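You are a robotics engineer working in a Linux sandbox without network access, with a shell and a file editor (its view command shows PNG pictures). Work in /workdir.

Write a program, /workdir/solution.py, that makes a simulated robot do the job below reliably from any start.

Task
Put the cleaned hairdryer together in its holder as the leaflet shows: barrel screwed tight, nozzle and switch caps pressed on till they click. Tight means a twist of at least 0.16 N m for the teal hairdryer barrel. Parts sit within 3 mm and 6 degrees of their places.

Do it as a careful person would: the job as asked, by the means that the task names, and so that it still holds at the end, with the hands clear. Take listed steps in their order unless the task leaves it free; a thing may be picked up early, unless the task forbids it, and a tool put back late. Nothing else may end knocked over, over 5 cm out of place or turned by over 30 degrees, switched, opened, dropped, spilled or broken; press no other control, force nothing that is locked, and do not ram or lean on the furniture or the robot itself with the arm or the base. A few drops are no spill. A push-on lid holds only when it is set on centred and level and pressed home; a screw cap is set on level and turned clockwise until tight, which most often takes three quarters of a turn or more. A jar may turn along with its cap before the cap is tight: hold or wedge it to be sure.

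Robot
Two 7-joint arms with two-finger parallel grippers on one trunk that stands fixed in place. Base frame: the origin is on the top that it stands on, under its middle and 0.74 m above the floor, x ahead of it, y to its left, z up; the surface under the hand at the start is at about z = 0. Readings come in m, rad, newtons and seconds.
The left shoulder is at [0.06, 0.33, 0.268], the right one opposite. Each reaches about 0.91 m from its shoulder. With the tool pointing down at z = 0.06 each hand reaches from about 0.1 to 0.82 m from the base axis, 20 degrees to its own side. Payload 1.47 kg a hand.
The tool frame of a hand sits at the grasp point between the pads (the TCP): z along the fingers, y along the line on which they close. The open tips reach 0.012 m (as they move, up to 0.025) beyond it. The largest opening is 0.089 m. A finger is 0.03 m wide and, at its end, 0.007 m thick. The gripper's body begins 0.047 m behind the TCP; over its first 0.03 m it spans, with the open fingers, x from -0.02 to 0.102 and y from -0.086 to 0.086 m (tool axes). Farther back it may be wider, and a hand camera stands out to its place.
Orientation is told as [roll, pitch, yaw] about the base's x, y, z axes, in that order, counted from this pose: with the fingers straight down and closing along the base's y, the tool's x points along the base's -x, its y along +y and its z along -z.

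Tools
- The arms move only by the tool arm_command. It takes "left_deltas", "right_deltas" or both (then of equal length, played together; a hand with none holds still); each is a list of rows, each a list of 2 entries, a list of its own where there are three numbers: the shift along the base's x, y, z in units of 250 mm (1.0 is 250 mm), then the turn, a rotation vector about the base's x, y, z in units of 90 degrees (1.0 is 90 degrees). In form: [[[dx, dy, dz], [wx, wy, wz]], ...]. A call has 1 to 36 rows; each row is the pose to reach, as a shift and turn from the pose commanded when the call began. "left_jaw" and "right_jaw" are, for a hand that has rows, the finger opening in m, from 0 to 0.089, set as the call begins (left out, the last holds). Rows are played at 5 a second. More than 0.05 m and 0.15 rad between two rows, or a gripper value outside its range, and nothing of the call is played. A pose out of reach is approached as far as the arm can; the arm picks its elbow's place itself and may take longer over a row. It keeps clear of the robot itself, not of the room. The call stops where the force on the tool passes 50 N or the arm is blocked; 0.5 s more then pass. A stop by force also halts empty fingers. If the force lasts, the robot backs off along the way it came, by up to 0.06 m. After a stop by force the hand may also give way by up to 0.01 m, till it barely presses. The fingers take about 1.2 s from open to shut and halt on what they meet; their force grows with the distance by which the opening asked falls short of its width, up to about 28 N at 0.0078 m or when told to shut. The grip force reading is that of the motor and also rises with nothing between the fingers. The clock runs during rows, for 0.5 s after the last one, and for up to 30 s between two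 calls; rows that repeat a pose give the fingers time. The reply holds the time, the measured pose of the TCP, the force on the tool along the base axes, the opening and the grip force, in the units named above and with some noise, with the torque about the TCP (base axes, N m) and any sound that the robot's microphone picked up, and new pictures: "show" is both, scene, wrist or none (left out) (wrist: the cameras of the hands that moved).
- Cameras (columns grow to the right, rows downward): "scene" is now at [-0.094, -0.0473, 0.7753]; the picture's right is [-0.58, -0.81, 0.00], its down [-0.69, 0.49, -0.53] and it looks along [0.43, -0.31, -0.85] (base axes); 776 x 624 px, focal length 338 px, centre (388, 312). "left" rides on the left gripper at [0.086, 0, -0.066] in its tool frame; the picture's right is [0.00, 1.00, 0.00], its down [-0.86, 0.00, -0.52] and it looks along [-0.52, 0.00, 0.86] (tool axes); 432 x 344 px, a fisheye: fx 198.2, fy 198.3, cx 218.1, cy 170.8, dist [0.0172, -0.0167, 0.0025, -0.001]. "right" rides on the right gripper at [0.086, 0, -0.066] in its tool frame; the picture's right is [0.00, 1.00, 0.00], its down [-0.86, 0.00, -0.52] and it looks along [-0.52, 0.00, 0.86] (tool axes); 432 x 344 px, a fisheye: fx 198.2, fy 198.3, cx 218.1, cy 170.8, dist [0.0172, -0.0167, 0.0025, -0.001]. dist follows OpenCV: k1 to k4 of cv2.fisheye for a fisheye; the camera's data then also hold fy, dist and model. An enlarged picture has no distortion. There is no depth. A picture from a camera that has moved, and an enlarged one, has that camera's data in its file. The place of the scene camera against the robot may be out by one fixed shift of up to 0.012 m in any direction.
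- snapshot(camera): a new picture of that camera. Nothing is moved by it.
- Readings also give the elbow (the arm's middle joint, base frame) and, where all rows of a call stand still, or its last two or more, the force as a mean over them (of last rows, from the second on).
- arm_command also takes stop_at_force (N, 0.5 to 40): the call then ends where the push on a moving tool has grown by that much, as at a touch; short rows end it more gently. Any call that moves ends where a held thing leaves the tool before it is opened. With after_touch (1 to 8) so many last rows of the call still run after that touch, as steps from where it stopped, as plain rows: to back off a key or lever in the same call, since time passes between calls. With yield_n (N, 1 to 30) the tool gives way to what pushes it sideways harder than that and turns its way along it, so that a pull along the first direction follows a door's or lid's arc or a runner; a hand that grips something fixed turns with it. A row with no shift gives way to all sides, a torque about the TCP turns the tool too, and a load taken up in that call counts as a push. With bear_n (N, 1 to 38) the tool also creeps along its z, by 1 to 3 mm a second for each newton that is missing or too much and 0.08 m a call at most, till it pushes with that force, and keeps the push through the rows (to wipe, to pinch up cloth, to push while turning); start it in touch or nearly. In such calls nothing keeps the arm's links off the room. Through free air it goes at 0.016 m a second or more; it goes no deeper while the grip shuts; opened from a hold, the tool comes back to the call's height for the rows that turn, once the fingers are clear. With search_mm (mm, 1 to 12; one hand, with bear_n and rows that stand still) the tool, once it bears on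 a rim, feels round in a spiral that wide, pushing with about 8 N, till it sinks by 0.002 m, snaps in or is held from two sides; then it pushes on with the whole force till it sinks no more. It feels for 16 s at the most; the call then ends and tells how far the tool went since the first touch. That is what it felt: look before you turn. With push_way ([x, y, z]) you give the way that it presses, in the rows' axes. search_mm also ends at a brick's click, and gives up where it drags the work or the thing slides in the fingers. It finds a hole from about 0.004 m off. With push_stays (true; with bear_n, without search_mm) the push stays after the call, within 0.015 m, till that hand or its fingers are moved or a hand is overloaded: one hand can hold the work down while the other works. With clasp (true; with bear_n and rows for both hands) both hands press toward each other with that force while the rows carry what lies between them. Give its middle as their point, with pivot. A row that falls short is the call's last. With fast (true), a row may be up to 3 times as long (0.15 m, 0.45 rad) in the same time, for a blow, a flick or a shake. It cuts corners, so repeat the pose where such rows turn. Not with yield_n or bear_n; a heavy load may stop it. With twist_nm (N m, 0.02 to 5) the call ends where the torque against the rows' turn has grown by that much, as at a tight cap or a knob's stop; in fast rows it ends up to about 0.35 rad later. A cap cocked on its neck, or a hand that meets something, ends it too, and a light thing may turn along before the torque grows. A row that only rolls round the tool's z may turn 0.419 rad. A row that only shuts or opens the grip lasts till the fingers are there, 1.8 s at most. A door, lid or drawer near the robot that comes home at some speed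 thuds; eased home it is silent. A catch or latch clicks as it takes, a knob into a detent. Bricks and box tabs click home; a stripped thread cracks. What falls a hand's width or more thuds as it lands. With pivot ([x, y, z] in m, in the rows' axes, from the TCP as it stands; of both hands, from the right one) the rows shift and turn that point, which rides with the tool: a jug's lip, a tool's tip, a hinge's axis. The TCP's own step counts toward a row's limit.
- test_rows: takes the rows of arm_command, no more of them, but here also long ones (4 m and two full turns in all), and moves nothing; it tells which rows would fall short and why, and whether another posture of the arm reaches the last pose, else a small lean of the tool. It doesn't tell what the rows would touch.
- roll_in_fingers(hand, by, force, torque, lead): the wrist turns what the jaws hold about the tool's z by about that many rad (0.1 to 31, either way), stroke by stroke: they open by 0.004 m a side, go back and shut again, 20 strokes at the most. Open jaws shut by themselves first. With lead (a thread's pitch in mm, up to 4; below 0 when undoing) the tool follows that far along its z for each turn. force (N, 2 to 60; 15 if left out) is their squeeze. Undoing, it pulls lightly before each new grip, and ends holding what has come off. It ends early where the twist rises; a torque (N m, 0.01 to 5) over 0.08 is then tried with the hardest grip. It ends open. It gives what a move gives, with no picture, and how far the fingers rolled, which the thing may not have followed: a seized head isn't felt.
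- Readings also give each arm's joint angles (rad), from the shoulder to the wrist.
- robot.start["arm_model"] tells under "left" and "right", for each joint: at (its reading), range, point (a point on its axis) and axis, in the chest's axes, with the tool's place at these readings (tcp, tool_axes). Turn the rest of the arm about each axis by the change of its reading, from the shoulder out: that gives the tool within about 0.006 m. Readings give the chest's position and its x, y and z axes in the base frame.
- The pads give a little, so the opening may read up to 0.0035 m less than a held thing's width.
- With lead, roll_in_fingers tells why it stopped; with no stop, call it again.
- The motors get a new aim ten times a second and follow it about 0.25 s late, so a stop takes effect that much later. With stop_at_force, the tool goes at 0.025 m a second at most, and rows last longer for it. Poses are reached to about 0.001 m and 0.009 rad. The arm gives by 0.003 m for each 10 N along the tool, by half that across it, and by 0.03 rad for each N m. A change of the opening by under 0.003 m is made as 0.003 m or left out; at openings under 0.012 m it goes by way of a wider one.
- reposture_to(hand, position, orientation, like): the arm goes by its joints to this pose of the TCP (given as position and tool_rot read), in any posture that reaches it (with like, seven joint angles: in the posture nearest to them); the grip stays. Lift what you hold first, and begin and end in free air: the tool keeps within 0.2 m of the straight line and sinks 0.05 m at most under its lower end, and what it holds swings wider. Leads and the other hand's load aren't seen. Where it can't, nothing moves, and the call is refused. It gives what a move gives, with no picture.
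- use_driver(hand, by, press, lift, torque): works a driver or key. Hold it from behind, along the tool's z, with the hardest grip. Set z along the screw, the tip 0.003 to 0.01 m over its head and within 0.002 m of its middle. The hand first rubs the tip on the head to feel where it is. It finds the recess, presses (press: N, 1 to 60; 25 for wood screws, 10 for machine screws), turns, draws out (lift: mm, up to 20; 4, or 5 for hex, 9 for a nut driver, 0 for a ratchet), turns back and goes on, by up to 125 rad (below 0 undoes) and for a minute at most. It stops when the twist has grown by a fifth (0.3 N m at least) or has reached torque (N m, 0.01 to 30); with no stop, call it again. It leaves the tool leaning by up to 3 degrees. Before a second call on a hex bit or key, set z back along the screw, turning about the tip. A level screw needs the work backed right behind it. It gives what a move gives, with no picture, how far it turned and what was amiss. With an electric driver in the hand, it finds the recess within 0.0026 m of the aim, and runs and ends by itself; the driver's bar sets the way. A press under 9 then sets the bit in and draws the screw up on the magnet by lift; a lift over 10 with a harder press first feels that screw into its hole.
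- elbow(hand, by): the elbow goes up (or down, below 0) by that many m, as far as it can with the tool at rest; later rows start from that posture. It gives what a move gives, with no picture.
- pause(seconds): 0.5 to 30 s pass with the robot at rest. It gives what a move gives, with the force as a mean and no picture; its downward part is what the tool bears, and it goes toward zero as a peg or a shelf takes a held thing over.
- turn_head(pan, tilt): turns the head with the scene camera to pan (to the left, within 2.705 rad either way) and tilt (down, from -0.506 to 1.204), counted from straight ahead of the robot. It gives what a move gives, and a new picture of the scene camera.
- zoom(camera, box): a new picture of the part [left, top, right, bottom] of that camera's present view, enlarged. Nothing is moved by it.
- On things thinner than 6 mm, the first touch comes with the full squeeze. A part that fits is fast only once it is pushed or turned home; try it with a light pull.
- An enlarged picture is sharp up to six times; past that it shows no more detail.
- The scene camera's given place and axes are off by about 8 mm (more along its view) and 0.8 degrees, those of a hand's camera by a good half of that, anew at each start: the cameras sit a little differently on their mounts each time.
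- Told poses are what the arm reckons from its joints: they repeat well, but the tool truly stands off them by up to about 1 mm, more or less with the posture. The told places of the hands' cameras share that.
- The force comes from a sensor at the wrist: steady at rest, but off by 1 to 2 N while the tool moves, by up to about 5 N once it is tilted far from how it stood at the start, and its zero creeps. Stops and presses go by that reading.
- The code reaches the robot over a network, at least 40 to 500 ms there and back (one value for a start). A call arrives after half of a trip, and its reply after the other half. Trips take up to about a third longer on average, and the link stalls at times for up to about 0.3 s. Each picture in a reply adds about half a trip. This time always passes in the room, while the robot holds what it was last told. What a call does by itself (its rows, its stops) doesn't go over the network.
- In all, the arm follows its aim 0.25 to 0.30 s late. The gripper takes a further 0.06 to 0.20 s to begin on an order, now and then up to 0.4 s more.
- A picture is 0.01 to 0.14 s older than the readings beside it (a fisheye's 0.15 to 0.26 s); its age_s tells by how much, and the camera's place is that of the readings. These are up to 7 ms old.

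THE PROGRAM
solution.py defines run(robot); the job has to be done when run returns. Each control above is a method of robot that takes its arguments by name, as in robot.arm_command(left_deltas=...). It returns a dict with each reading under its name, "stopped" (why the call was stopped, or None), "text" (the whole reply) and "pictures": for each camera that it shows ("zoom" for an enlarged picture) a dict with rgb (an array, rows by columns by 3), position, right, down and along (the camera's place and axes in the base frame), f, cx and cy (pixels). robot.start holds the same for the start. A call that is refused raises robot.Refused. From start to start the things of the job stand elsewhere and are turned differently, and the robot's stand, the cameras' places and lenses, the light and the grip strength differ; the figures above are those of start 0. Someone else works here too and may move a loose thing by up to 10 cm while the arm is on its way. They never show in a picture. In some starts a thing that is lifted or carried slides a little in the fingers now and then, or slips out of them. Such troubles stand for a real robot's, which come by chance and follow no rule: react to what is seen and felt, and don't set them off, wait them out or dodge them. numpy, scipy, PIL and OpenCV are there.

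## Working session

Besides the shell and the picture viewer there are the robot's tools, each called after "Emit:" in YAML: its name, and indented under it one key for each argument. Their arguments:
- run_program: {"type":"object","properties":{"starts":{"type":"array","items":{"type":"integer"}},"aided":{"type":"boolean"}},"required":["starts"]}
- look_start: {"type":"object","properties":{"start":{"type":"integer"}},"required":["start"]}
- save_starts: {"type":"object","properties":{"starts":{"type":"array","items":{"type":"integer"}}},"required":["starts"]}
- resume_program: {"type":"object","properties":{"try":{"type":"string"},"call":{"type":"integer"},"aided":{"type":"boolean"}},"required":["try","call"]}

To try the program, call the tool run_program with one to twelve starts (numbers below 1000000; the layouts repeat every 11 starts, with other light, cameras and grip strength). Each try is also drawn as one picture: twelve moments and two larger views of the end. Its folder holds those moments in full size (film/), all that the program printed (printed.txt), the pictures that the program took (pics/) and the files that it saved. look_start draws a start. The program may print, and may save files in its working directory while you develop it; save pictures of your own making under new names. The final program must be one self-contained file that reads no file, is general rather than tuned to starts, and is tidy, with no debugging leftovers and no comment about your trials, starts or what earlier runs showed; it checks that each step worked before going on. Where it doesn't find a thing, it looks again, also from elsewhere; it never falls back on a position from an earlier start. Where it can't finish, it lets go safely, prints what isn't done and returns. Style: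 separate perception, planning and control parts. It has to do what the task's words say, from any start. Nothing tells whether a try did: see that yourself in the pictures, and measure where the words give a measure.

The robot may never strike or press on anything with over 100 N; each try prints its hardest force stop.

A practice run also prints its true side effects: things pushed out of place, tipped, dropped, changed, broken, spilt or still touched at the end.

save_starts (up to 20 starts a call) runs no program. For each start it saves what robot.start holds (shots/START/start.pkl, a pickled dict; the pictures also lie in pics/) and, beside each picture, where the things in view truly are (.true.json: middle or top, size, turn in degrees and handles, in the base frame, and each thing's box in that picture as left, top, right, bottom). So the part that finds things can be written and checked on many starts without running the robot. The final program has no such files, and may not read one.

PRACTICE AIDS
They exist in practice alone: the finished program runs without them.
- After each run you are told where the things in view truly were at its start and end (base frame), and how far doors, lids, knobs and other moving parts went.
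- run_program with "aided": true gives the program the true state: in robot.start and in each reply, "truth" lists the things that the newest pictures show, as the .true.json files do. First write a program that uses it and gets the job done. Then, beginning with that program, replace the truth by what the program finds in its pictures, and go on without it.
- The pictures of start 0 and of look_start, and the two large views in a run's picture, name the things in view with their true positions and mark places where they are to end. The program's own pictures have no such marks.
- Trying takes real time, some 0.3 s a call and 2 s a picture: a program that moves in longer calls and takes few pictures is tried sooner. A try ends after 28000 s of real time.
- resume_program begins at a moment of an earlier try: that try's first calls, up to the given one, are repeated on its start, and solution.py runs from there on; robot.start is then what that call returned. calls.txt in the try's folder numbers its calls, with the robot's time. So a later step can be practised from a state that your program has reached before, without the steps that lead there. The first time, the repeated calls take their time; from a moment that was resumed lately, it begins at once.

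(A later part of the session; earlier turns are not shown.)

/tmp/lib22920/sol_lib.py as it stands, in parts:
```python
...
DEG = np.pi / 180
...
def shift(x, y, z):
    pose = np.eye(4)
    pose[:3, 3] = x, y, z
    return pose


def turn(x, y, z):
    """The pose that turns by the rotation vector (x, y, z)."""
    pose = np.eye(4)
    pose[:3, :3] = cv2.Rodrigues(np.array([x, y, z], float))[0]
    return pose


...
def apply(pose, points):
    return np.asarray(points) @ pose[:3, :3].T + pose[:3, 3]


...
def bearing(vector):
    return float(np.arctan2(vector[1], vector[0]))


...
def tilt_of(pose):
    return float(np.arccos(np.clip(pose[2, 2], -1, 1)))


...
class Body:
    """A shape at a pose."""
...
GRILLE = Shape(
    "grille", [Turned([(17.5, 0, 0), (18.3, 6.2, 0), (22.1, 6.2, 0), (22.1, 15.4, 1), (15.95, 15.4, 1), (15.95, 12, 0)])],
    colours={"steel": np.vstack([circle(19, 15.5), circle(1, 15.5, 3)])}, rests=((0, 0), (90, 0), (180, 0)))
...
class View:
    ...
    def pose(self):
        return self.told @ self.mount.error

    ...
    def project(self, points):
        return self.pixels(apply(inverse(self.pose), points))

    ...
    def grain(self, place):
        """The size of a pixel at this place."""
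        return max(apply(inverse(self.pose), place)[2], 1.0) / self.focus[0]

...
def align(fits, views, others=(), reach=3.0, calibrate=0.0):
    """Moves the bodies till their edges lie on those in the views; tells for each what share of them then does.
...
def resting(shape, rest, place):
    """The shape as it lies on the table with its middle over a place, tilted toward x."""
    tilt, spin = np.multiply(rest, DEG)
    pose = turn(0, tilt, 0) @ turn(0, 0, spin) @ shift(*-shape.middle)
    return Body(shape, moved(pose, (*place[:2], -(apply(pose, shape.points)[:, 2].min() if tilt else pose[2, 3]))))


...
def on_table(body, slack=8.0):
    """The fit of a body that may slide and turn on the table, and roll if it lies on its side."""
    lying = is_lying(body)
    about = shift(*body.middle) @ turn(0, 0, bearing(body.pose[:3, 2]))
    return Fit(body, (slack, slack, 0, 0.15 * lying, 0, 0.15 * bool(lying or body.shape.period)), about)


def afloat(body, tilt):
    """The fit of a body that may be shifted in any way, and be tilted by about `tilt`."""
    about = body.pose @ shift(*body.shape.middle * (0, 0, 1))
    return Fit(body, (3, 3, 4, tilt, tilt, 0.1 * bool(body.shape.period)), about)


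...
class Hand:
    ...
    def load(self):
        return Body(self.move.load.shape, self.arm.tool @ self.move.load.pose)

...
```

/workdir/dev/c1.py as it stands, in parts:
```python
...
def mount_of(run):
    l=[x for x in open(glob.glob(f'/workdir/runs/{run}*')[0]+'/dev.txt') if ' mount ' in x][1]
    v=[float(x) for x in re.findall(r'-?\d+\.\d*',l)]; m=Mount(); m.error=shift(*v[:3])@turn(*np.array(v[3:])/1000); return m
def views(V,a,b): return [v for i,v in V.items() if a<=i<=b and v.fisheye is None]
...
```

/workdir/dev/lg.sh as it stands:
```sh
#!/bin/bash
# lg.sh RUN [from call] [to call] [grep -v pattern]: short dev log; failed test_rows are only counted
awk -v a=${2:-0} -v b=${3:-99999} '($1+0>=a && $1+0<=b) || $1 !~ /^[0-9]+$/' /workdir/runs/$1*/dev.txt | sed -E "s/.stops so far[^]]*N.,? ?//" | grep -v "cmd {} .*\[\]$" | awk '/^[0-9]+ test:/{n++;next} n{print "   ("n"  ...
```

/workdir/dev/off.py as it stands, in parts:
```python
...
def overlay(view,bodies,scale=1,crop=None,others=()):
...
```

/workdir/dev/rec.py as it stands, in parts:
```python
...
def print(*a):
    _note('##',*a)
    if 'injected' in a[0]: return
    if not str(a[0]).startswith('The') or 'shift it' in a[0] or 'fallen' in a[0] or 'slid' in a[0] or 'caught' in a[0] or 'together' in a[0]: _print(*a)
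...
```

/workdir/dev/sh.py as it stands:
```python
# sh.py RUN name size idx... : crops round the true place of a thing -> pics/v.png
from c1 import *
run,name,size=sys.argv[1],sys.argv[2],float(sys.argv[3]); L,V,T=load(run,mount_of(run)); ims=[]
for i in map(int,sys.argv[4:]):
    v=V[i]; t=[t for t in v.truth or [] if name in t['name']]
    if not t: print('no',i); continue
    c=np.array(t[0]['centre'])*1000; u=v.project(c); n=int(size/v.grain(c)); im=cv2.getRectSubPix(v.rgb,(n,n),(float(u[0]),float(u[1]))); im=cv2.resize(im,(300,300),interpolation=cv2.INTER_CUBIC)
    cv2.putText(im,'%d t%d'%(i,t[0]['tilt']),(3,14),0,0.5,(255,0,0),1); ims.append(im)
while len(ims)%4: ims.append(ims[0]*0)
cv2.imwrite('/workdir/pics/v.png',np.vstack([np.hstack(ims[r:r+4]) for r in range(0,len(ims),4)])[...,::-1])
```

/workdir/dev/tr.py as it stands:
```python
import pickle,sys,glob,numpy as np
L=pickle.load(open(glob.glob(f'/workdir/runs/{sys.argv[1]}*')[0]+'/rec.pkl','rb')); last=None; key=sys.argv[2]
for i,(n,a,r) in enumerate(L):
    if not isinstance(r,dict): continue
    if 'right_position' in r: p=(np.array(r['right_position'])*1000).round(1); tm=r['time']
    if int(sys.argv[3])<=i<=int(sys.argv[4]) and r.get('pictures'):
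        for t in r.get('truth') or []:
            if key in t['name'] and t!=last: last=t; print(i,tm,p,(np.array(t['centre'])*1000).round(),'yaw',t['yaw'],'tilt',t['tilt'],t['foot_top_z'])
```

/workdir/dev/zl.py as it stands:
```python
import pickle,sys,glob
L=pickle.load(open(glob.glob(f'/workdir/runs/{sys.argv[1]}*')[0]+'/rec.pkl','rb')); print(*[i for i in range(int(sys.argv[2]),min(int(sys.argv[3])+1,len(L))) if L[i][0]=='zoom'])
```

```bash
cd /workdir/dev; python3 sh.py 029_start47 grille 90 362 368 375 377 379 381 360 366; cp ../pics/v.png ../pics/v1.png; python3 sh.py 029_start48 grille 70 440 442 446 476 480 485 489 493; python3 - <<'E'
import cv2,numpy as np
cv2.imwrite('/workdir/pics/v.png',np.vstack([cv2.imread('/workdir/pics/v1.png'),cv2.imread('/workdir/pics/v.png')]))
E
```

```text
(no output)
```

View /workdir/pics/v.png

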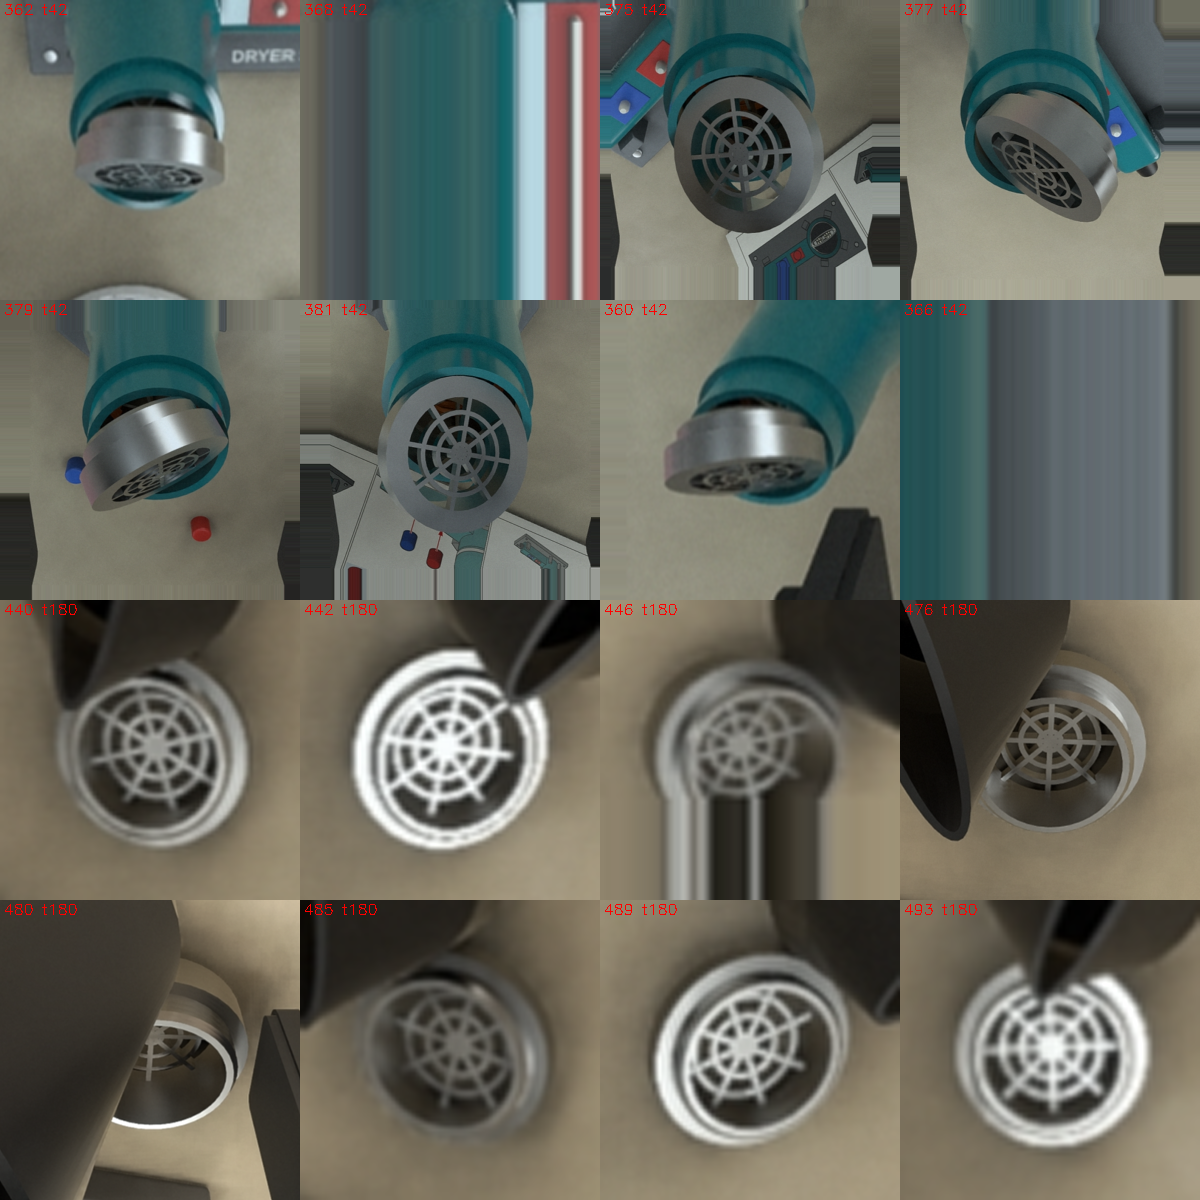

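```bash
cd /workdir/dev; ./lg.sh 029_start50 640 760 'cmd\|overview' | cut -c1-170 | head -50; python3 zl.py 029_start50 636 700;  python3 zl.py 029_start51 750 790; python3 zl.py 029_start49 640 700;  python3 zl.py 029_start49 785 810
```

```text
648 laid red cap 6 [418.74 -154.08 6.9] tilt 0 share 0.91 c 0.79
648 laid red cap 6 [418.88 -154.82 8.] tilt 90 share 0.89 c 0.68
648 laid red cap 6 [418.64 -154.65 8.] tilt 90 share 0.90 c 0.70
648 laid red cap 6 [418.76 -154.63 6.9] tilt 180 share 0.91 c 0.62
648 LOCATED 648 red cap drop 365-23174 > 419-15470 TRUTH 419-155898
651 PLAN red cap ([417. -149. 31.] h105 l25 tw65 -> [340. -457. 74.] h-30 l25 tw-4 True) [-1.02 -0.71 0.71 2.37 0.45 1.36 -0.43]
656 laid red cap 1 [419.98 -157.07 6.9] tilt 0 share 0.72 c 0.76
660 laid red cap 1 [419.55 -157.27 6.9] tilt 0 share 0.57 c 0.31
665 in hand red cap share 0.81 change [1.29 0.08 -2.3] [-0.01 -17.26 0.]
665 ## The red cap has slid by 2.6 mm and 17 degrees in the fingers.
665 ## Setback: the red cap no longer sits well in the fingers.
667 in hand red cap share 0.80 change [-0.04 0.06 0.13] [-0.01 -0.41 0.]
677 PLAN red cap ([292. -201. 31.] h30 l25 tw1 -> [340. -457. 74.] h-30 l25 tw-4 True) [-0.47 -1.05 0.64 2.52 0.55 1.57 -0.64]
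682 laid red cap 1 [288.31 -204.09 6.91] tilt 0 share 0.75 c 0.87
686 laid red cap 1 [287.76 -204. 6.91] tilt 0 share 0.50 c 0.63
691 in hand red cap share 0.83 change [-0.32 0.1 -0.03] [-0.01 -22.86 0.]
691 ## The red cap has slid by 0.3 mm and 23 degrees in the fingers.
691 ## Setback: the red cap no longer sits well in the fingers.
693 in hand red cap share 0.86 change [0.1 0.1 -0.12] [-0.01 0.58 0.]
703 PLAN red cap ([255. -645. 31.] h15 l25 tw59 -> [340. -457. 74.] h-30 l25 tw-4 True) [-1.44 -0.54 0.33 2.39 0.18 1.27 -0.15]
719 laid red cap 6 [253.77 -652.93 6.9] tilt 0 share 0.87 c 0.76
719 laid red cap 6 [253.32 -653.06 8.] tilt 90 share 0.76 c 0.70
719 laid red cap 6 [253.97 -652.66 8.] tilt 90 share 0.74 c 0.67
719 laid red cap 6 [253.39 -653.09 8.] tilt 90 share 0.77 c 0.66
719 laid red cap 6 [253.92 -652.84 6.9] tilt 180 share 0.85 c 0.52
719 ## Setback: moved from its place: red cap.
722 PLAN red cap ([250. -657. 31.] h225 l25 tw-61 -> [340. -457. 74.] h-30 l25 tw-4 True) [-1.71 -0.53 0.28 2.39 0.14 1.26 -0.13]
727 laid red cap 1 [253.34 -652.28 6.9] tilt 0 share 0.46 c 0.79
731 laid red cap 1 [255.69 -650.19 6.9] tilt 0 share 0.48 c 0.40
736 in hand red cap share 0.92 change [2.41 0.03 -2.55] [-0. 10.16 -0.]
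736 ## The red cap has slid by 3.5 mm and 10 degrees in the fingers.
740 ## The red cap has caught 6.9 mm too high.
749 ## Setback: the red cap did not click.
751 in hand red cap share 0.90 change [-0.52 0.02 -0.6] [-0. -0.5 0.]
751 ## Stopped: there is no room to set the red cap down.
753 in hand red cap share 0.89 change [-0.57 0.01 -0.49] [-0. -1.01 0.]
759 ## Not done: red cap blue cap.
638 640 642 644 646 648 654 656 660 662 665 667 680 682 686 688 691 693
750 752 754 756 762 764 768 770 772 779 781 783 785 787 789
640 642 644 646 648 650 656 658 662 668 670 672 674 676 678 684 686 690 692 695
786 788 790 792 794 800 802 806 808 810
```

```bash
cd /workdir/dev; python3 sh.py 029_start50 'red' 36 640 656 660 662 665 682 686 688 727 731 733 736; cp ../pics/v.png ../pics/v1.png; python3 sh.py 029_start51 blue 36 752 764 768 770; python3 - <<'E'
import cv2,numpy as np
cv2.imwrite('/workdir/pics/v.png',np.vstack([cv2.imread('/workdir/pics/v1.png'),cv2.imread('/workdir/pics/v.png')]))
E
python3 tr.py 029_start50 red 636 760
```

```text
638 1169.0 [ 358.3 -363.6  270.5] [ 419. -155.    8.] yaw 149.0 tilt 98 [-0.002, 0.018]
662 1196.7 [ 418.6 -152.    30.7] [ 419. -154.    8.] yaw 150.0 tilt 98 [-0.002, 0.018]
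665 1207.2 [ 339.4 -456.6   97.6] [ 337. -456.   75.] yaw 19.0 tilt 97 [0.065, 0.085]
680 1230.8 [ 317.9 -186.7  269.6] [ 291. -202.    8.] yaw 76.0 tilt 98 [-0.002, 0.018]
688 1241.1 [ 292.4 -201.3   30.4] [ 291. -202.    8.] yaw 77.0 tilt 98 [-0.002, 0.018]
691 1250.5 [ 340.1 -457.    97.6] [ 338. -456.   75.] yaw 17.0 tilt 98 [0.065, 0.085]
693 1251.6 [ 340.2 -457.    97.8] [ 338. -456.   75.] yaw 18.0 tilt 98 [0.065, 0.085]
706 1276.3 [ 284.3 -638.   270.4] [ 254. -653.    8.] yaw -12.0 tilt 98 [-0.002, 0.018]
733 1308.7 [ 249.4 -656.2   30.7] [ 253. -653.    8.] yaw 41.0 tilt 90 [-0.001, 0.017]
736 1318.2 [ 339.4 -456.7   96.6] [ 336. -454.   74.] yaw 148.0 tilt 90 [0.065, 0.083]
751 1343.9 [ 354.3 -465.    71.4] [ 346. -461.   51.] yaw -6.0 tilt 93 [0.042, 0.06]
753 1346.5 [ 354.4 -465.    71.4] [ 347. -461.   51.] yaw -7.0 tilt 93 [0.042, 0.06]
```

View /workdir/pics/v.png

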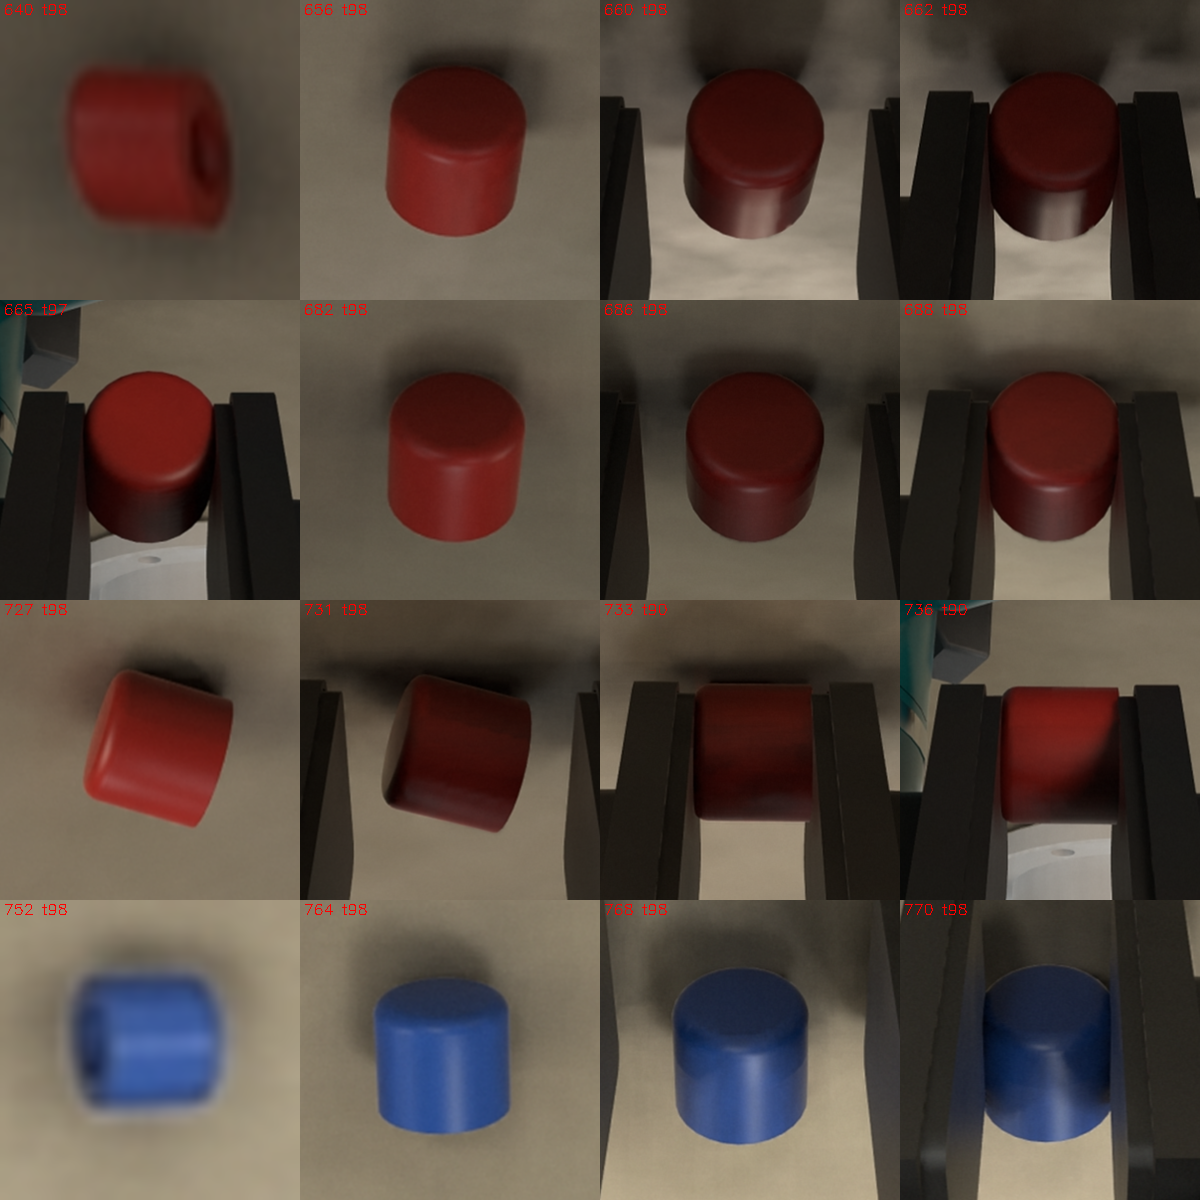

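```bash
cd /workdir/dev; cat > m9.py <<'E'
from c1 import *
def rect(v,T,half,n=440):
    g=(np.arange(n)-n/2+0.5)*2*half/n; X,Y=np.meshgrid(g,g); u=v.project(apply(T,np.dstack([X,Y,0*X]))).astype(np.float32)
    return cv2.remap(v.rgb,u,None,cv2.INTER_CUBIC)
L,V,T=load('029_start47',mount_of('029_start47')); sc,K,m,last=None,None,None,None
vs=views(V,375,381); best=None
for h in range(0,360,30):
    b=Body(GRILLE,shift(339,-340,167)@turn(0,0,h*DEG)@turn(0,42*DEG,0)@shift(*-GRILLE.middle)); s=align([afloat(b,0.15)],vs,reach=4)[0]
    if best is None or s>best[0]: best=(s,b)
s,b=best; print(s,b.middle,tilt_of(b.pose)/DEG,bearing(b.pose[:3,2])/DEG)
ims=[rect(v,b.pose@shift(0,0,15.4),24) for v in (vs[0],vs[3])]
for im in ims:
    p=cv2.warpPolar(cv2.cvtColor(im,cv2.COLOR_RGB2GRAY).astype(np.float32),(240,360),(219.5,219.5),220,0); d=np.abs(np.gradient(p,axis=1)).mean(0)
    print([(round(i*0.1,1),round(float(d[i]),1)) for i in range(2,238) if d[i]==d[max(i-4,0):i+5].max() and d[i]>1.5])
ims.append(cv2.resize(overlay(vs[2],[b]),(440,440)))
L,V,T=load('029_start48',mount_of('029_start48')); vs=[V[476],V[480],V[442],V[489],V[493]]
b=resting(GRILLE,(180,0),(323,-511)); print(align([on_table(b)],vs,reach=3),b.middle)
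ims2=[cv2.resize(overlay(v,[b],scale=2,crop=int(140/v.grain(b.middle))),(440,440)) for v in vs[:2]]+[rect(vs[1],b.pose,24)]
cv2.imwrite('/workdir/pics/v.png',np.vstack([np.hstack(ims),np.hstack(ims2)])[...,::-1])
E
python3 m9.py; python3 tr.py 029_start50 sleeve 240 400; python3 zl.py 029_start50 255 330
```

```text
0.8731955195693928 [ 338.81 -339.84  167.82] 42.05416337906753 175.2218042761137
[(1.7, 1.9), (3.3, 6.5), (4.7, 2.8), (6.4, 9.7), (7.8, 10.3), (8.9, 3.4), (10.9, 12.1), (12.3, 11.5), (13.4, 1.8), (15.9, 11.8), (22.0, 16.4), (23.6, 2.6)]
[(2.0, 1.9), (3.2, 6.6), (4.0, 2.2), (4.7, 2.7), (5.6, 2.0), (6.4, 11.4), (7.8, 9.8), (8.9, 2.9), (9.9, 2.2), (10.9, 13.7), (12.3, 12.3), (13.4, 2.1), (15.9, 12.3), (22.0, 10.4), (23.1, 2.6)]
[0.66] [ 322.57 -510.74    7.7 ]
241 422.9 [ 438.  -705.5   79.9] [ 438. -705.   46.] yaw -28.0 tilt 0 [0.0, 0.091]
249 434.2 [ 187.7 -601.1  269.8] [ 339. -634.   20.] yaw -125.0 tilt 90 [-0.009, 0.05]
271 471.8 [ 167.4 -610.7  269.9] [ 312. -616.   20.] yaw -125.0 tilt 90 [-0.009, 0.05]
295 504.0 [ 312.5 -616.2   33.7] [ 312. -617.   20.] yaw -125.0 tilt 90 [-0.009, 0.05]
298 514.0 [ 368.  -212.4   58.5] [ 368. -213.   45.] yaw 1.0 tilt 90 [0.015, 0.075]
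308 527.7 [ 368.7 -154.4  270.5] [ 364. -212.   20.] yaw -1.0 tilt 90 [-0.009, 0.05]
328 561.1 [ 363.  -195.1   31.3] [ 364. -212.   20.] yaw 0.0 tilt 90 [-0.009, 0.05]
331 572.9 [ 171.4 -574.4   87.2] [ 162. -569.   70.] yaw 21.0 tilt 180 [0.024, 0.116]
349 597.9 [ 160.4 -569.2   80.3] [ 160. -569.   46.] yaw 20.0 tilt 180 [0.0, 0.091]
351 603.3 [ 334.7 -391.   234.5] [ 334. -391.  200.] yaw 77.0 tilt 179 [0.154, 0.246]
365 644.5 [ 332.9 -389.7  180.5] [ 333. -390.   95.] yaw 77.0 tilt 180 [0.05, 0.141]
255 257 259 264 271 273 275 277 279 281 287 289 293 295 298 308 310 320 322 326 328
```

View /workdir/pics/v.png

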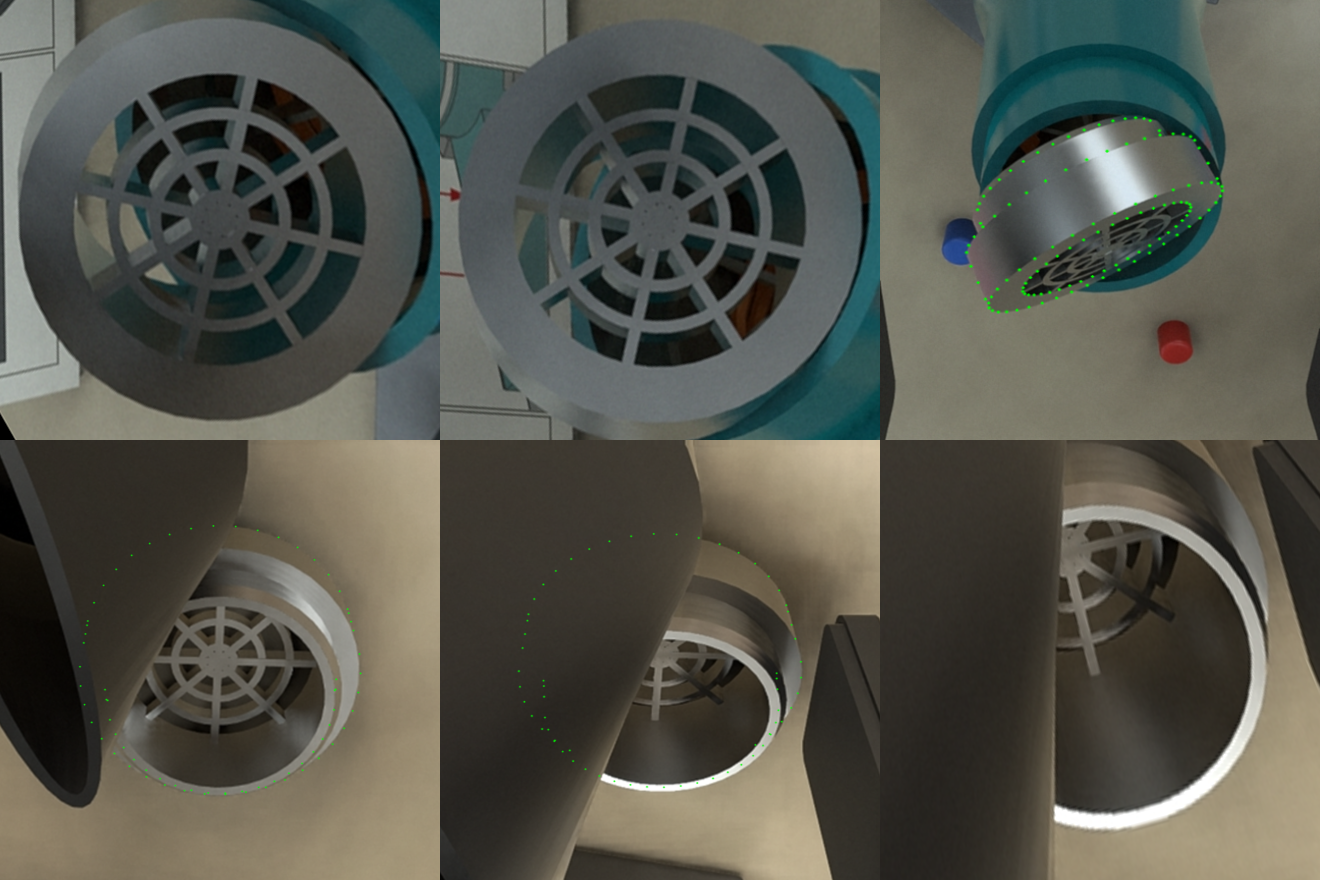

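```bash
cd /workdir/dev; cp ../pics/v.png ../pics/v0.png; cat > sh2.py <<'E'
import sys,subprocess,shutil
subprocess.run(['python3','sh.py']+sys.argv[2:]); shutil.copy('/workdir/pics/v.png','/workdir/pics/%s.png'%sys.argv[1])
E
sed -i "s#cv2.imwrite('/workdir/pics/v.png'#cv2.imwrite('/workdir/pics/%s.png'%os.environ.get('O','v')#" sh.py; rm sh2.py; O=w python3 sh.py 029_start50 sleeve 130 239 241 289 293 322 326 349 365
```

```text
Traceback (most recent call last):
  File "/workdir/dev/sh.py", line 5, in <module>
    v=V[i]; t=[t for t in v.truth or [] if name in t['name']]
      ~^^^
KeyError: 239
```

```bash
cd /workdir/dev; python3 zl.py 029_start50 225 246; O=w python3 sh.py 029_start50 sleeve 130 $(python3 zl.py 029_start50 230 241) 289 293 322 326 349 365; grep -h -i sleeve ../shots/0/pics/*.true.json | head -3; python3 - <<'E'
import json,glob
for f in glob.glob('/workdir/shots/1/pics/*.true.json')[:1]:
    d=json.load(open(f)); d=d if isinstance(d,list) else d.get('things',d)
    for t in d:
        if 'gift' not in t['name']: print(t)
E
```

```text
227 229 235 237 241 243
{"time_s": 0.0, "things": [{"name": "teal hairdryer housing", "centre": [0.176, -0.325, 0.027], "size": [0.188, 0.064, 0.054], "yaw": -98.0, "tilt": 0, "foot_top_z": [0.0, 0.054], "box": [25, -35, 109, 31]}, {"name": "white lint filter", "centre": [0.18, -0.168, 0.011], "size": [0.051, 0.051, 0.021], "yaw": 49.0, "tilt": 0, "foot_top_z": [0.0, 0.021], "box": [105, -46, 150, -14]}, {"name": "hairdryer fan motor", "centre": [0.345, -0.118, 0.033], "size": [0.051, 0.051, 0.065], "yaw": -163.0, "tilt": 0, "foot_top_z": [0.0, 0.065], "box": [130, 27, 174, 67]}, {"name": "copper heater coil", "centre": [0.453, -0.355, 0.034], "size": [0.037, 0.037, 0.068], "yaw": -171.0, "tilt": 0, "foot_top_z":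 [0.0, 0.068], "box": [34, 113, 68, 144]}, {"name": "beige mica sleeve", "centre": [0.411, -0.547, 0.046], "size": [0.042, 0.042, 0.091], "yaw": -21.0, "tilt": 0, "foot_top_z": [0.0, 0.091], "box": [-4, 106, 19, 136]}, {"name": "steel front grille", "centre": [0.427, -0.431, 0.008], "size": [0.044, 0.044, 0.016], "yaw": 95.0, "tilt": 0, "foot_top_z": [0.0, 0.016], "box": [25, 104, 44, 129]}, {"name": "teal hairdryer barrel", "centre": [0.274, -0.56, 0.028], "size": [0.066, 0.064, 0.105], "yaw": -47.0, "tilt": 96, "foot_top_z": [-0.009, 0.065], "box": [4, 67, 15, 89]}, {"name": "black hairdryer nozzle", "centre": [0.142, -0.588, 0.031], "size": [0.057, 0.052, 0.062], "yaw": 167.0, "tilt": 0, "foot_top_z": [0.0, 0.062]}, {"name": "red switch cap", "centre": [0.255, -0.193, 0.007], "size": [0.016, 0.016, 0.014], "yaw": 127.0, "tilt": 0, "foot_top_z": [0.0, 0.014], "box": [103, -1, 121, 14]}, {"name": "blue switch cap", "centre": [0.084, -0.427, 0.007], "size": [0.016, 0.016, 0.014], "yaw": 148.0, "tilt": 0, "foot_top_z": [0.0, 0.014]}, {"name": "pink gift box left lid wing", "centre": [0.421, 0.121, 0.002], "handles": [[0.435, 0.11, 0.002]], "moves": "turns", "axis": [0.0, -1.0, 0.0], "pivot": [0.402, 0.124, 0.002], "now": 0.0, "shut_open": [90.0, 0.0], "box": [262, 81, 344, 114]}, {"name": "pink gift box lid flap", "centre": [0.315, 0.023, 0.002], "handles": [[0.315, 0.01, 0.002]], "moves": "turns", "axis": [-1.0, 0.0, 0.0], "pivot": [0.315, 0.043, 0.002], "now": 0.0, "shut_open": [90.0, 0.0], "box": [229, -19, 275, 79]}, {"name": "desk bell", "centre": [0.7, 0.05, 0.428], "size": [0.084, 0.084, 0.046], "yaw": 90.0, "tilt": 0, "foot_top_z": [0.405, 0.451]}, {"name": "desk bell button", "centre": [0.7, 0.05, 0.463], "moves": "slides", "axis": [0.0, 0.0, -1.0], "now": -0.0,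 "shut_open": [0.0, 0.006]}, {"name": "pink gift box lid", "centre": [0.315, 0.124, 0.002], "moves": "turns", "axis": [-1.0, 0.0, 0.0], "pivot": [0.315, 0.206, 0.002], "now": 0.0, "shut_open": [90.0, 0.0], "box": [246, -21, 381, 101]}, {"name": "pink gift box left back ear", "centre": [0.431, 0.231, 0.002], "handles": [[0.421, 0.21, 0.002]], "moves": "turns", "axis": [-1.0, 0.0, 0.0], "pivot": [0.432, 0.258, 0.002], "now": 0.0, "shut_open": [90.0, 0.0], "box": [336, 95, 367, 123]}]}
{"time_s": 0.0, "things": [{"name": "teal hairdryer housing", "centre": [0.176, -0.325, 0.027], "size": [0.188, 0.064, 0.054], "yaw": -98.0, "tilt": 0, "foot_top_z": [0.0, 0.054], "box": [363, 161, 418, 198]}, {"name": "white lint filter", "centre": [0.18, -0.168, 0.011], "size": [0.051, 0.051, 0.021], "yaw": 49.0, "tilt": 0, "foot_top_z": [0.0, 0.021], "box": [413, 164, 423, 177]}, {"name": "hairdryer fan motor", "centre": [0.345, -0.118, 0.033], "size": [0.051, 0.051, 0.065], "yaw": -163.0, "tilt": 0, "foot_top_z": [0.0, 0.065], "box": [395, 205, 418, 234]}, {"name": "copper heater coil", "centre": [0.453, -0.355, 0.034], "size": [0.037, 0.037, 0.068], "yaw": -171.0, "tilt": 0, "foot_top_z": [0.0, 0.068], "box": [336, 240, 357, 267]}, {"name": "beige mica sleeve", "centre": [0.411, -0.547, 0.046], "size": [0.042, 0.042, 0.091], "yaw": -21.0, "tilt": 0, "foot_top_z": [0.0, 0.091], "box": [277, 238, 307, 279]}, {"name": "steel front grille", "centre": [0.427, -0.431, 0.008], "size": [0.044, 0.044, 0.016], "yaw": 95.0, "tilt": 0, "foot_top_z": [0.0, 0.016]}, {"name": "teal hairdryer barrel", "centre": [0.274, -0.56, 0.028], "size": [0.066, 0.064, 0.105], "yaw": -47.0, "tilt": 96, "foot_top_z": [-0.009, 0.065], "box": [277, 192, 313, 239]}, {"name": "black hairdryer nozzle", "centre": [0.142, -0.588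, 0.031], "size": [0.057, 0.052, 0.062], "yaw": 167.0, "tilt": 0, "foot_top_z": [0.0, 0.062], "box": [284, 141, 318, 187]}, {"name": "red switch cap", "centre": [0.255, -0.193, 0.007], "size": [0.016, 0.016, 0.014], "yaw": 127.0, "tilt": 0, "foot_top_z": [0.0, 0.014], "box": [401, 192, 407, 198]}, {"name": "blue switch cap", "centre": [0.084, -0.427, 0.007], "size": [0.016, 0.016, 0.014], "yaw": 148.0, "tilt": 0, "foot_top_z": [0.0, 0.014], "box": [366, 127, 377, 138]}, {"name": "pink gift box left lid wing", "centre": [0.421, 0.121, 0.002], "handles": [[0.435, 0.11, 0.002]], "moves": "turns", "axis": [0.0, -1.0, 0.0], "pivot": [0.402, 0.124, 0.002], "now": 0.0, "shut_open": [90.0, 0.0], "box": [415, 214, 433, 227]}, {"name": "pink gift box lid flap", "centre": [0.315, 0.023, 0.002], "handles": [[0.315, 0.01, 0.002]], "moves": "turns", "axis": [-1.0, 0.0, 0.0], "pivot": [0.315, 0.043, 0.002], "now": 0.0, "shut_open": [90.0, 0.0], "box": [414, 184, 437, 220]}, {"name": "desk bell", "centre": [0.7, 0.05, 0.428], "size": [0.084, 0.084, 0.046], "yaw": 90.0, "tilt": 0, "foot_top_z": [0.405, 0.451]}, {"name": "desk bell button", "centre": [0.7, 0.05, 0.463], "moves": "slides", "axis": [0.0, 0.0, -1.0], "now": -0.0, "shut_open": [0.0, 0.006]}, {"name": "pink gift box lid", "centre": [0.315, 0.124, 0.002], "moves": "turns", "axis": [-1.0, 0.0, 0.0], "pivot": [0.315, 0.206, 0.002], "now": 0.0, "shut_open": [90.0, 0.0], "box": [417, 182, 442, 220]}, {"name": "pink gift box left back ear", "centre": [0.431, 0.231, 0.002], "handles": [[0.421, 0.21, 0.002]], "moves": "turns", "axis": [-1.0, 0.0, 0.0], "pivot": [0.432, 0.258, 0.002], "now": 0.0, "shut_open": [90.0, 0.0], "box": [428, 214, 437, 223]}]}
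{"time_s": 0.0, "things": [{"name": "teal hairdryer housing", "centre": [0.176, -0.325, 0.027], "size": [0.188, 0.064, 0.054], "yaw": -98.0, "tilt": 0, "foot_top_z": [0.0, 0.054], "box": [373, 323, 433, 364]}, {"name": "white lint filter", "centre": [0.18, -0.168, 0.011], "size": [0.051, 0.051, 0.021], "yaw": 49.0, "tilt": 0, "foot_top_z": [0.0, 0.021], "box": [345, 365, 367, 386]}, {"name": "hairdryer fan motor", "centre": [0.345, -0.118, 0.033], "size": [0.051, 0.051, 0.065], "yaw": -163.0, "tilt": 0, "foot_top_z": [0.0, 0.065], "box": [291, 320, 314, 346]}, {"name": "copper heater coil", "centre": [0.453, -0.355, 0.034], "size": [0.037, 0.037, 0.068], "yaw": -171.0, "tilt": 0, "foot_top_z": [0.0, 0.068], "box": [349, 248, 364, 273]}, {"name": "beige mica sleeve", "centre": [0.411, -0.547, 0.046], "size": [0.042, 0.042, 0.091], "yaw": -21.0, "tilt": 0, "foot_top_z": [0.0, 0.091]}, {"name": "steel front grille", "centre": [0.427, -0.431, 0.008], "size": [0.044, 0.044, 0.016], "yaw": 95.0, "tilt": 0, "foot_top_z": [0.0, 0.016], "box": [376, 252, 392, 266]}, {"name": "teal hairdryer barrel", "centre": [0.274, -0.56, 0.028], "size": [0.066, 0.064, 0.105], "yaw": -47.0, "tilt": 96, "foot_top_z": [-0.009, 0.065]}, {"name": "black hairdryer nozzle", "centre": [0.142, -0.588, 0.031], "size": [0.057, 0.052, 0.062], "yaw": 167.0, "tilt": 0, "foot_top_z": [0.0, 0.062], "box": [488, 280, 505, 308]}, {"name": "red switch cap", "centre": [0.255, -0.193, 0.007], "size": [0.016, 0.016, 0.014], "yaw": 127.0, "tilt": 0, "foot_top_z": [0.0, 0.014], "box": [344, 342, 351, 350]}, {"name": "blue switch cap", "centre": [0.084, -0.427, 0.007], "size": [0.016, 0.016, 0.014], "yaw": 148.0, "tilt": 0, "foot_top_z": [0.0, 0.014]}, {"name": "pink gift box left lid wing", "centre": [0.421, 0.121, 0.002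], "handles": [[0.435, 0.11, 0.002]], "moves": "turns", "axis": [0.0, -1.0, 0.0], "pivot": [0.402, 0.124, 0.002], "now": 0.0, "shut_open": [90.0, 0.0], "box": [170, 347, 232, 390]}, {"name": "pink gift box lid flap", "centre": [0.315, 0.023, 0.002], "handles": [[0.315, 0.01, 0.002]], "moves": "turns", "axis": [-1.0, 0.0, 0.0], "pivot": [0.315, 0.043, 0.002], "now": 0.0, "shut_open": [90.0, 0.0], "box": [236, 350, 279, 409]}, {"name": "desk bell", "centre": [0.7, 0.05, 0.428], "size": [0.084, 0.084, 0.046], "yaw": 90.0, "tilt": 0, "foot_top_z": [0.405, 0.451], "box": [47, 114, 82, 142]}, {"name": "desk bell button", "centre": [0.7, 0.05, 0.463], "moves": "slides", "axis": [0.0, 0.0, -1.0], "now": -0.0, "shut_open": [0.0, 0.006], "box": [49, 105, 62, 118]}, {"name": "pink gift box lid", "centre": [0.315, 0.124, 0.002], "moves": "turns", "axis": [-1.0, 0.0, 0.0], "pivot": [0.315, 0.206, 0.002], "now": 0.0, "shut_open": [90.0, 0.0], "box": [168, 354, 266, 457]}, {"name": "pink gift box left back ear", "centre": [0.431, 0.231, 0.002], "handles": [[0.421, 0.21, 0.002]], "moves": "turns", "axis": [-1.0, 0.0, 0.0], "pivot": [0.432, 0.258, 0.002], "now": 0.0, "shut_open": [90.0, 0.0], "box": [139, 377, 169, 403]}]}
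{'name': 'teal hairdryer housing', 'centre': [0.184, -0.118, 0.027], 'size': [0.188, 0.064, 0.054], 'yaw': 84.0, 'tilt': 0, 'foot_top_z': [0.0, 0.054], 'box': [365, 311, 445, 343]}
{'name': 'white lint filter', 'centre': [0.183, 0.034, 0.011], 'size': [0.051, 0.051, 0.021], 'yaw': 46.0, 'tilt': 0, 'foot_top_z': [0.0, 0.021], 'box': [332, 338, 353, 359]}
{'name': 'hairdryer fan motor', 'centre': [0.09, 0.05, 0.033], 'size': [0.051, 0.051, 0.065], 'yaw': -105.0, 'tilt': 0, 'foot_top_z': [0.0, 0.065], 'box': [330, 374, 353, 399]}
{'name': 'copper heater coil', 'centre': [0.428, 0.091, 0.034], 'size': [0.037, 0.037, 0.068], 'yaw': -71.0, 'tilt': 0, 'foot_top_z': [0.0, 0.068], 'box': [292, 249, 312, 275]}
{'name': 'beige mica sleeve', 'centre': [0.442, -0.237, 0.046], 'size': [0.042, 0.042, 0.091], 'yaw': -10.0, 'tilt': 0, 'foot_top_z': [0.0, 0.091], 'box': [414, 212, 433, 247]}
{'name': 'steel front grille', 'centre': [0.442, -0.04, 0.008], 'size': [0.044, 0.044, 0.016], 'yaw': 113.0, 'tilt': 0, 'foot_top_z': [0.0, 0.016], 'box': [343, 245, 360, 260]}
{'name': 'teal hairdryer barrel', 'centre': [0.36, -0.339, 0.028], 'size': [0.066, 0.064, 0.105], 'yaw': 168.0, 'tilt': 96, 'foot_top_z': [-0.009, 0.065], 'box': [447, 237, 491, 263]}
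{'name': 'black hairdryer nozzle', 'centre': [0.242, -0.401, 0.031], 'size': [0.057, 0.052, 0.062], 'yaw': -59.0, 'tilt': 0, 'foot_top_z': [0.0, 0.062]}
{'name': 'red switch cap', 'centre': [0.274, 0.1, 0.007], 'size': [0.016, 0.016, 0.014], 'yaw': -94.0, 'tilt': 0, 'foot_top_z': [0.0, 0.014], 'box': [305, 316, 313, 324]}
{'name': 'blue switch cap', 'centre': [0.321, 0.15, 0.007], 'size': [0.016, 0.016, 0.014], 'yaw': 134.0, 'tilt': 0, 'foot_top_z': [0.0, 0.014], 'box': [283, 304, 291, 312]}
{'name': 'empty tissue box', 'centre': [0.71, -0.1, 0.441], 'size': [0.232, 0.118, 0.072], 'yaw': 94.0, 'tilt': 0, 'foot_top_z': [0.405, 0.477], 'box': [299, 0, 400, 40]}
{'name': 'leaflet', 'centre': [0.586, -0.097, 0.133], 'size': [0.42, 0.193, 0.265], 'yaw': -90.0, 'tilt': 0, 'foot_top_z': [0.0, 0.265], 'box': [254, 97, 440, 251]}
{'name': 'desk bell', 'centre': [0.7, 0.25, 0.428], 'size': [0.084, 0.084, 0.046], 'yaw': 90.0, 'tilt': 0, 'foot_top_z': [0.405, 0.451], 'box': [126, 15, 172, 61]}
{'name': 'snake plant', 'centre': [0.7, -0.47, 0.575], 'size': [0.149, 0.145, 0.34], 'yaw': 90.0, 'tilt': 0, 'foot_top_z': [0.405, 0.745], 'box': [484, 0, 518, 13]}
```

View /workdir/pics/w.png

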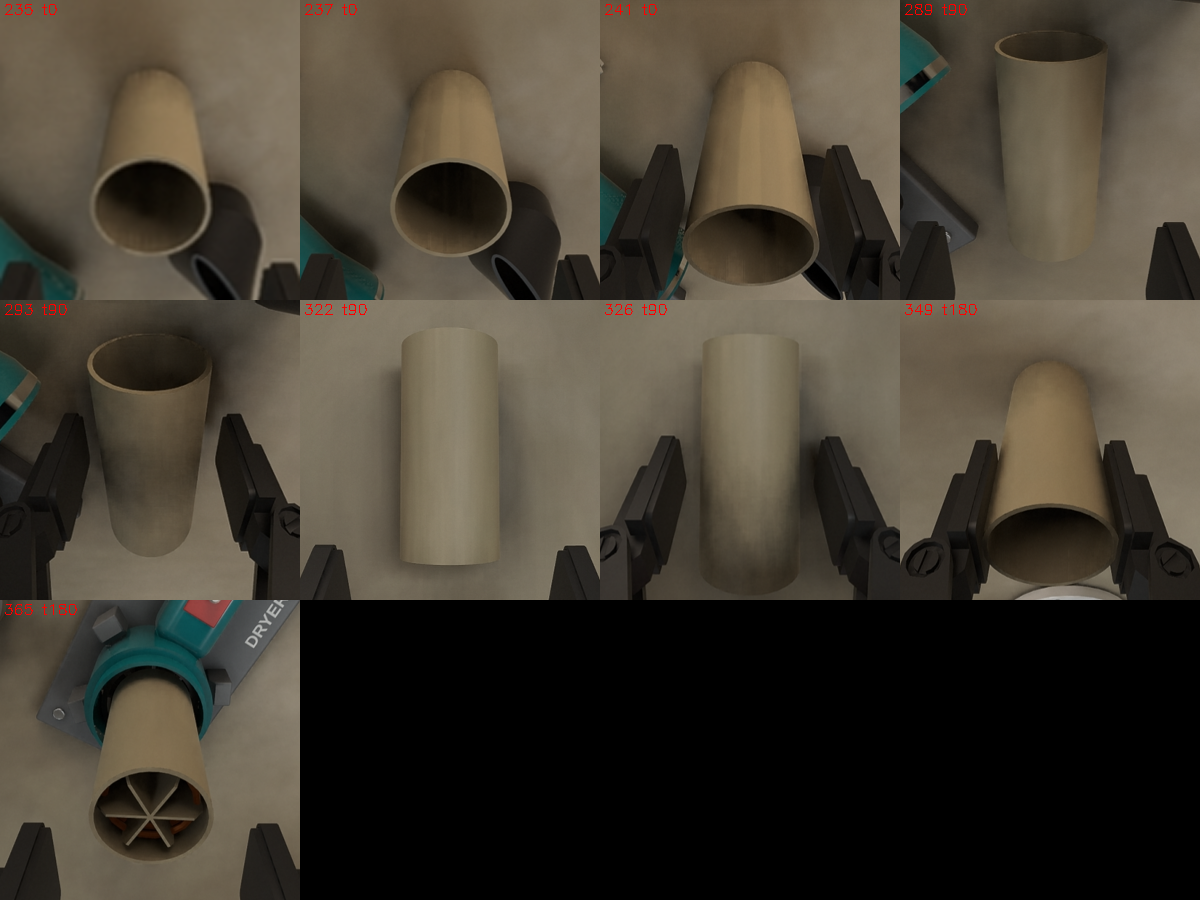

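```bash
cd /workdir/dev; ./lg.sh 029_start50 0 100 'overview' | cut -c1-200 | grep -v 'laid .* 15 ' | head -30; python3 tr.py 029_start50 housing 0 100; ./lg.sh 029_start50 0 760 zzz| grep -i 'mount\|seated\|stopped' | cut -c1-250
```

```text
51 mount [0.23 -2.02 -2.98] [0.45 1.19 -3.74]
51 mount [0.27 -1.95 -2.77] [0.87 0.98 -3.92]
54 PLAN housing ([183. -494. 31.] h239 l25 tw-47 -> [335. -450. 43.] h-90 l25 tw-51 True) [-0.87 -0.8 0.49 2.5 0.36 1.4 2.19]
59 laid housing 1 [183.43 -493.47 26.75] tilt 0 share 0.90 c 0.77
63 laid housing 1 [184.09 -491.64 26.75] tilt 0 share 0.88 c 0.27
64 cmd {right_jaw: 0.0} [184. -492.1 31.] F [0.2 0.3 0.2] T [-0.04 -0.02 0.01] w 0.0319 q7 0.611 []
67 in hand housing share 0.79 change [-0.05 0.06 -0.6] [0.01 0.38 0.]
71 cmd {stop_at_force: 6} [334.8 -452.3 59.7] F [1.6 0.8 -0.3] T [-0.04 0.04 0.0] w 0.0319 q7 0.592 [row 7 : TOUCH; 
71 ## The housing has caught 16.8 mm too high.
72 cmd {bear_n: 8 search_mm: 3} [335.3 -451.1 43.3] F [-0.3 1.5 2.2] T [0.07 -0.07 0.06] w 0.0319 q7 0.55 [the right tool went since the first touch: [0.0002 0.0005 -0.0158] stopped in row 5
73 cmd {stop_at_force: 3} [335.2 -451.1 43.3] F [0.6 1.0 -0.7] T [-0.02 0.0 0.02] w 0.0319 q7 0.55 [row 3 : TOUCH; 
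84 mount [0.36 -2.62 -2.79] [-0.84 -0.06 -4.59]
84 laid housing 4 [335.35 -453.95 38.84] tilt 0 share 0.87 c 0.70
84 seated housing True [-0.1 -2.15 0.08] tilt 0.1
84 ## The housing is in its place.
87 PLAN filter ([424. -205. 35.] h45 l-0 tw26 -> [335. -392. 51.] h-15 l-0 tw-2 True) [0.29 -0.74 -0.38 2.5 -0.26 1.36 -2.21]
92 laid filter 1 [424.2 -205.2 10.45] tilt 0 share 0.98 c 0.99
96 laid filter 1 [423.81 -205.16 10.45] tilt 0 share 0.96 c nan
97 cmd {right_jaw: 0.0} [424.7 -206. 35.5] F [0.1 0.1 0.4] T [0.02 0.01 -0.01] w 0.0128 q7 -0.424 []
0 0.0 [ 186.4 -710.   263.7] [ 183. -494.   27.] yaw -121.0 tilt 0 [0.0, 0.054]
67 132.3 [ 335.4 -450.1   81.5] [ 335. -452.   78.] yaw -90.0 tilt 0 [0.051, 0.105]
78 152.8 [ 335.2 -390.2  106.1] [ 335. -453.   39.] yaw -90.0 tilt 0 [0.012, 0.066]
51 mount [0.23 -2.02 -2.98] [0.45 1.19 -3.74]
51 mount [0.27 -1.95 -2.77] [0.87 0.98 -3.92]
72 cmd {bear_n: 8 search_mm: 3} [335.3 -451.1 43.3] F [-0.3 1.5 2.2] T [0.07 -0.07 0.06] w 0.0319 q7 0.55 [the right tool went since the first touch: [0.0002 0.0005 -0.0158] stopped in row 5
84 mount [0.36 -2.62 -2.79] [-0.84 -0.06 -4.59]
84 seated housing True [-0.1 -2.15 0.08] tilt 0.1
142 seated filter True [0.42 -0.21 1.01] tilt 0.1
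```

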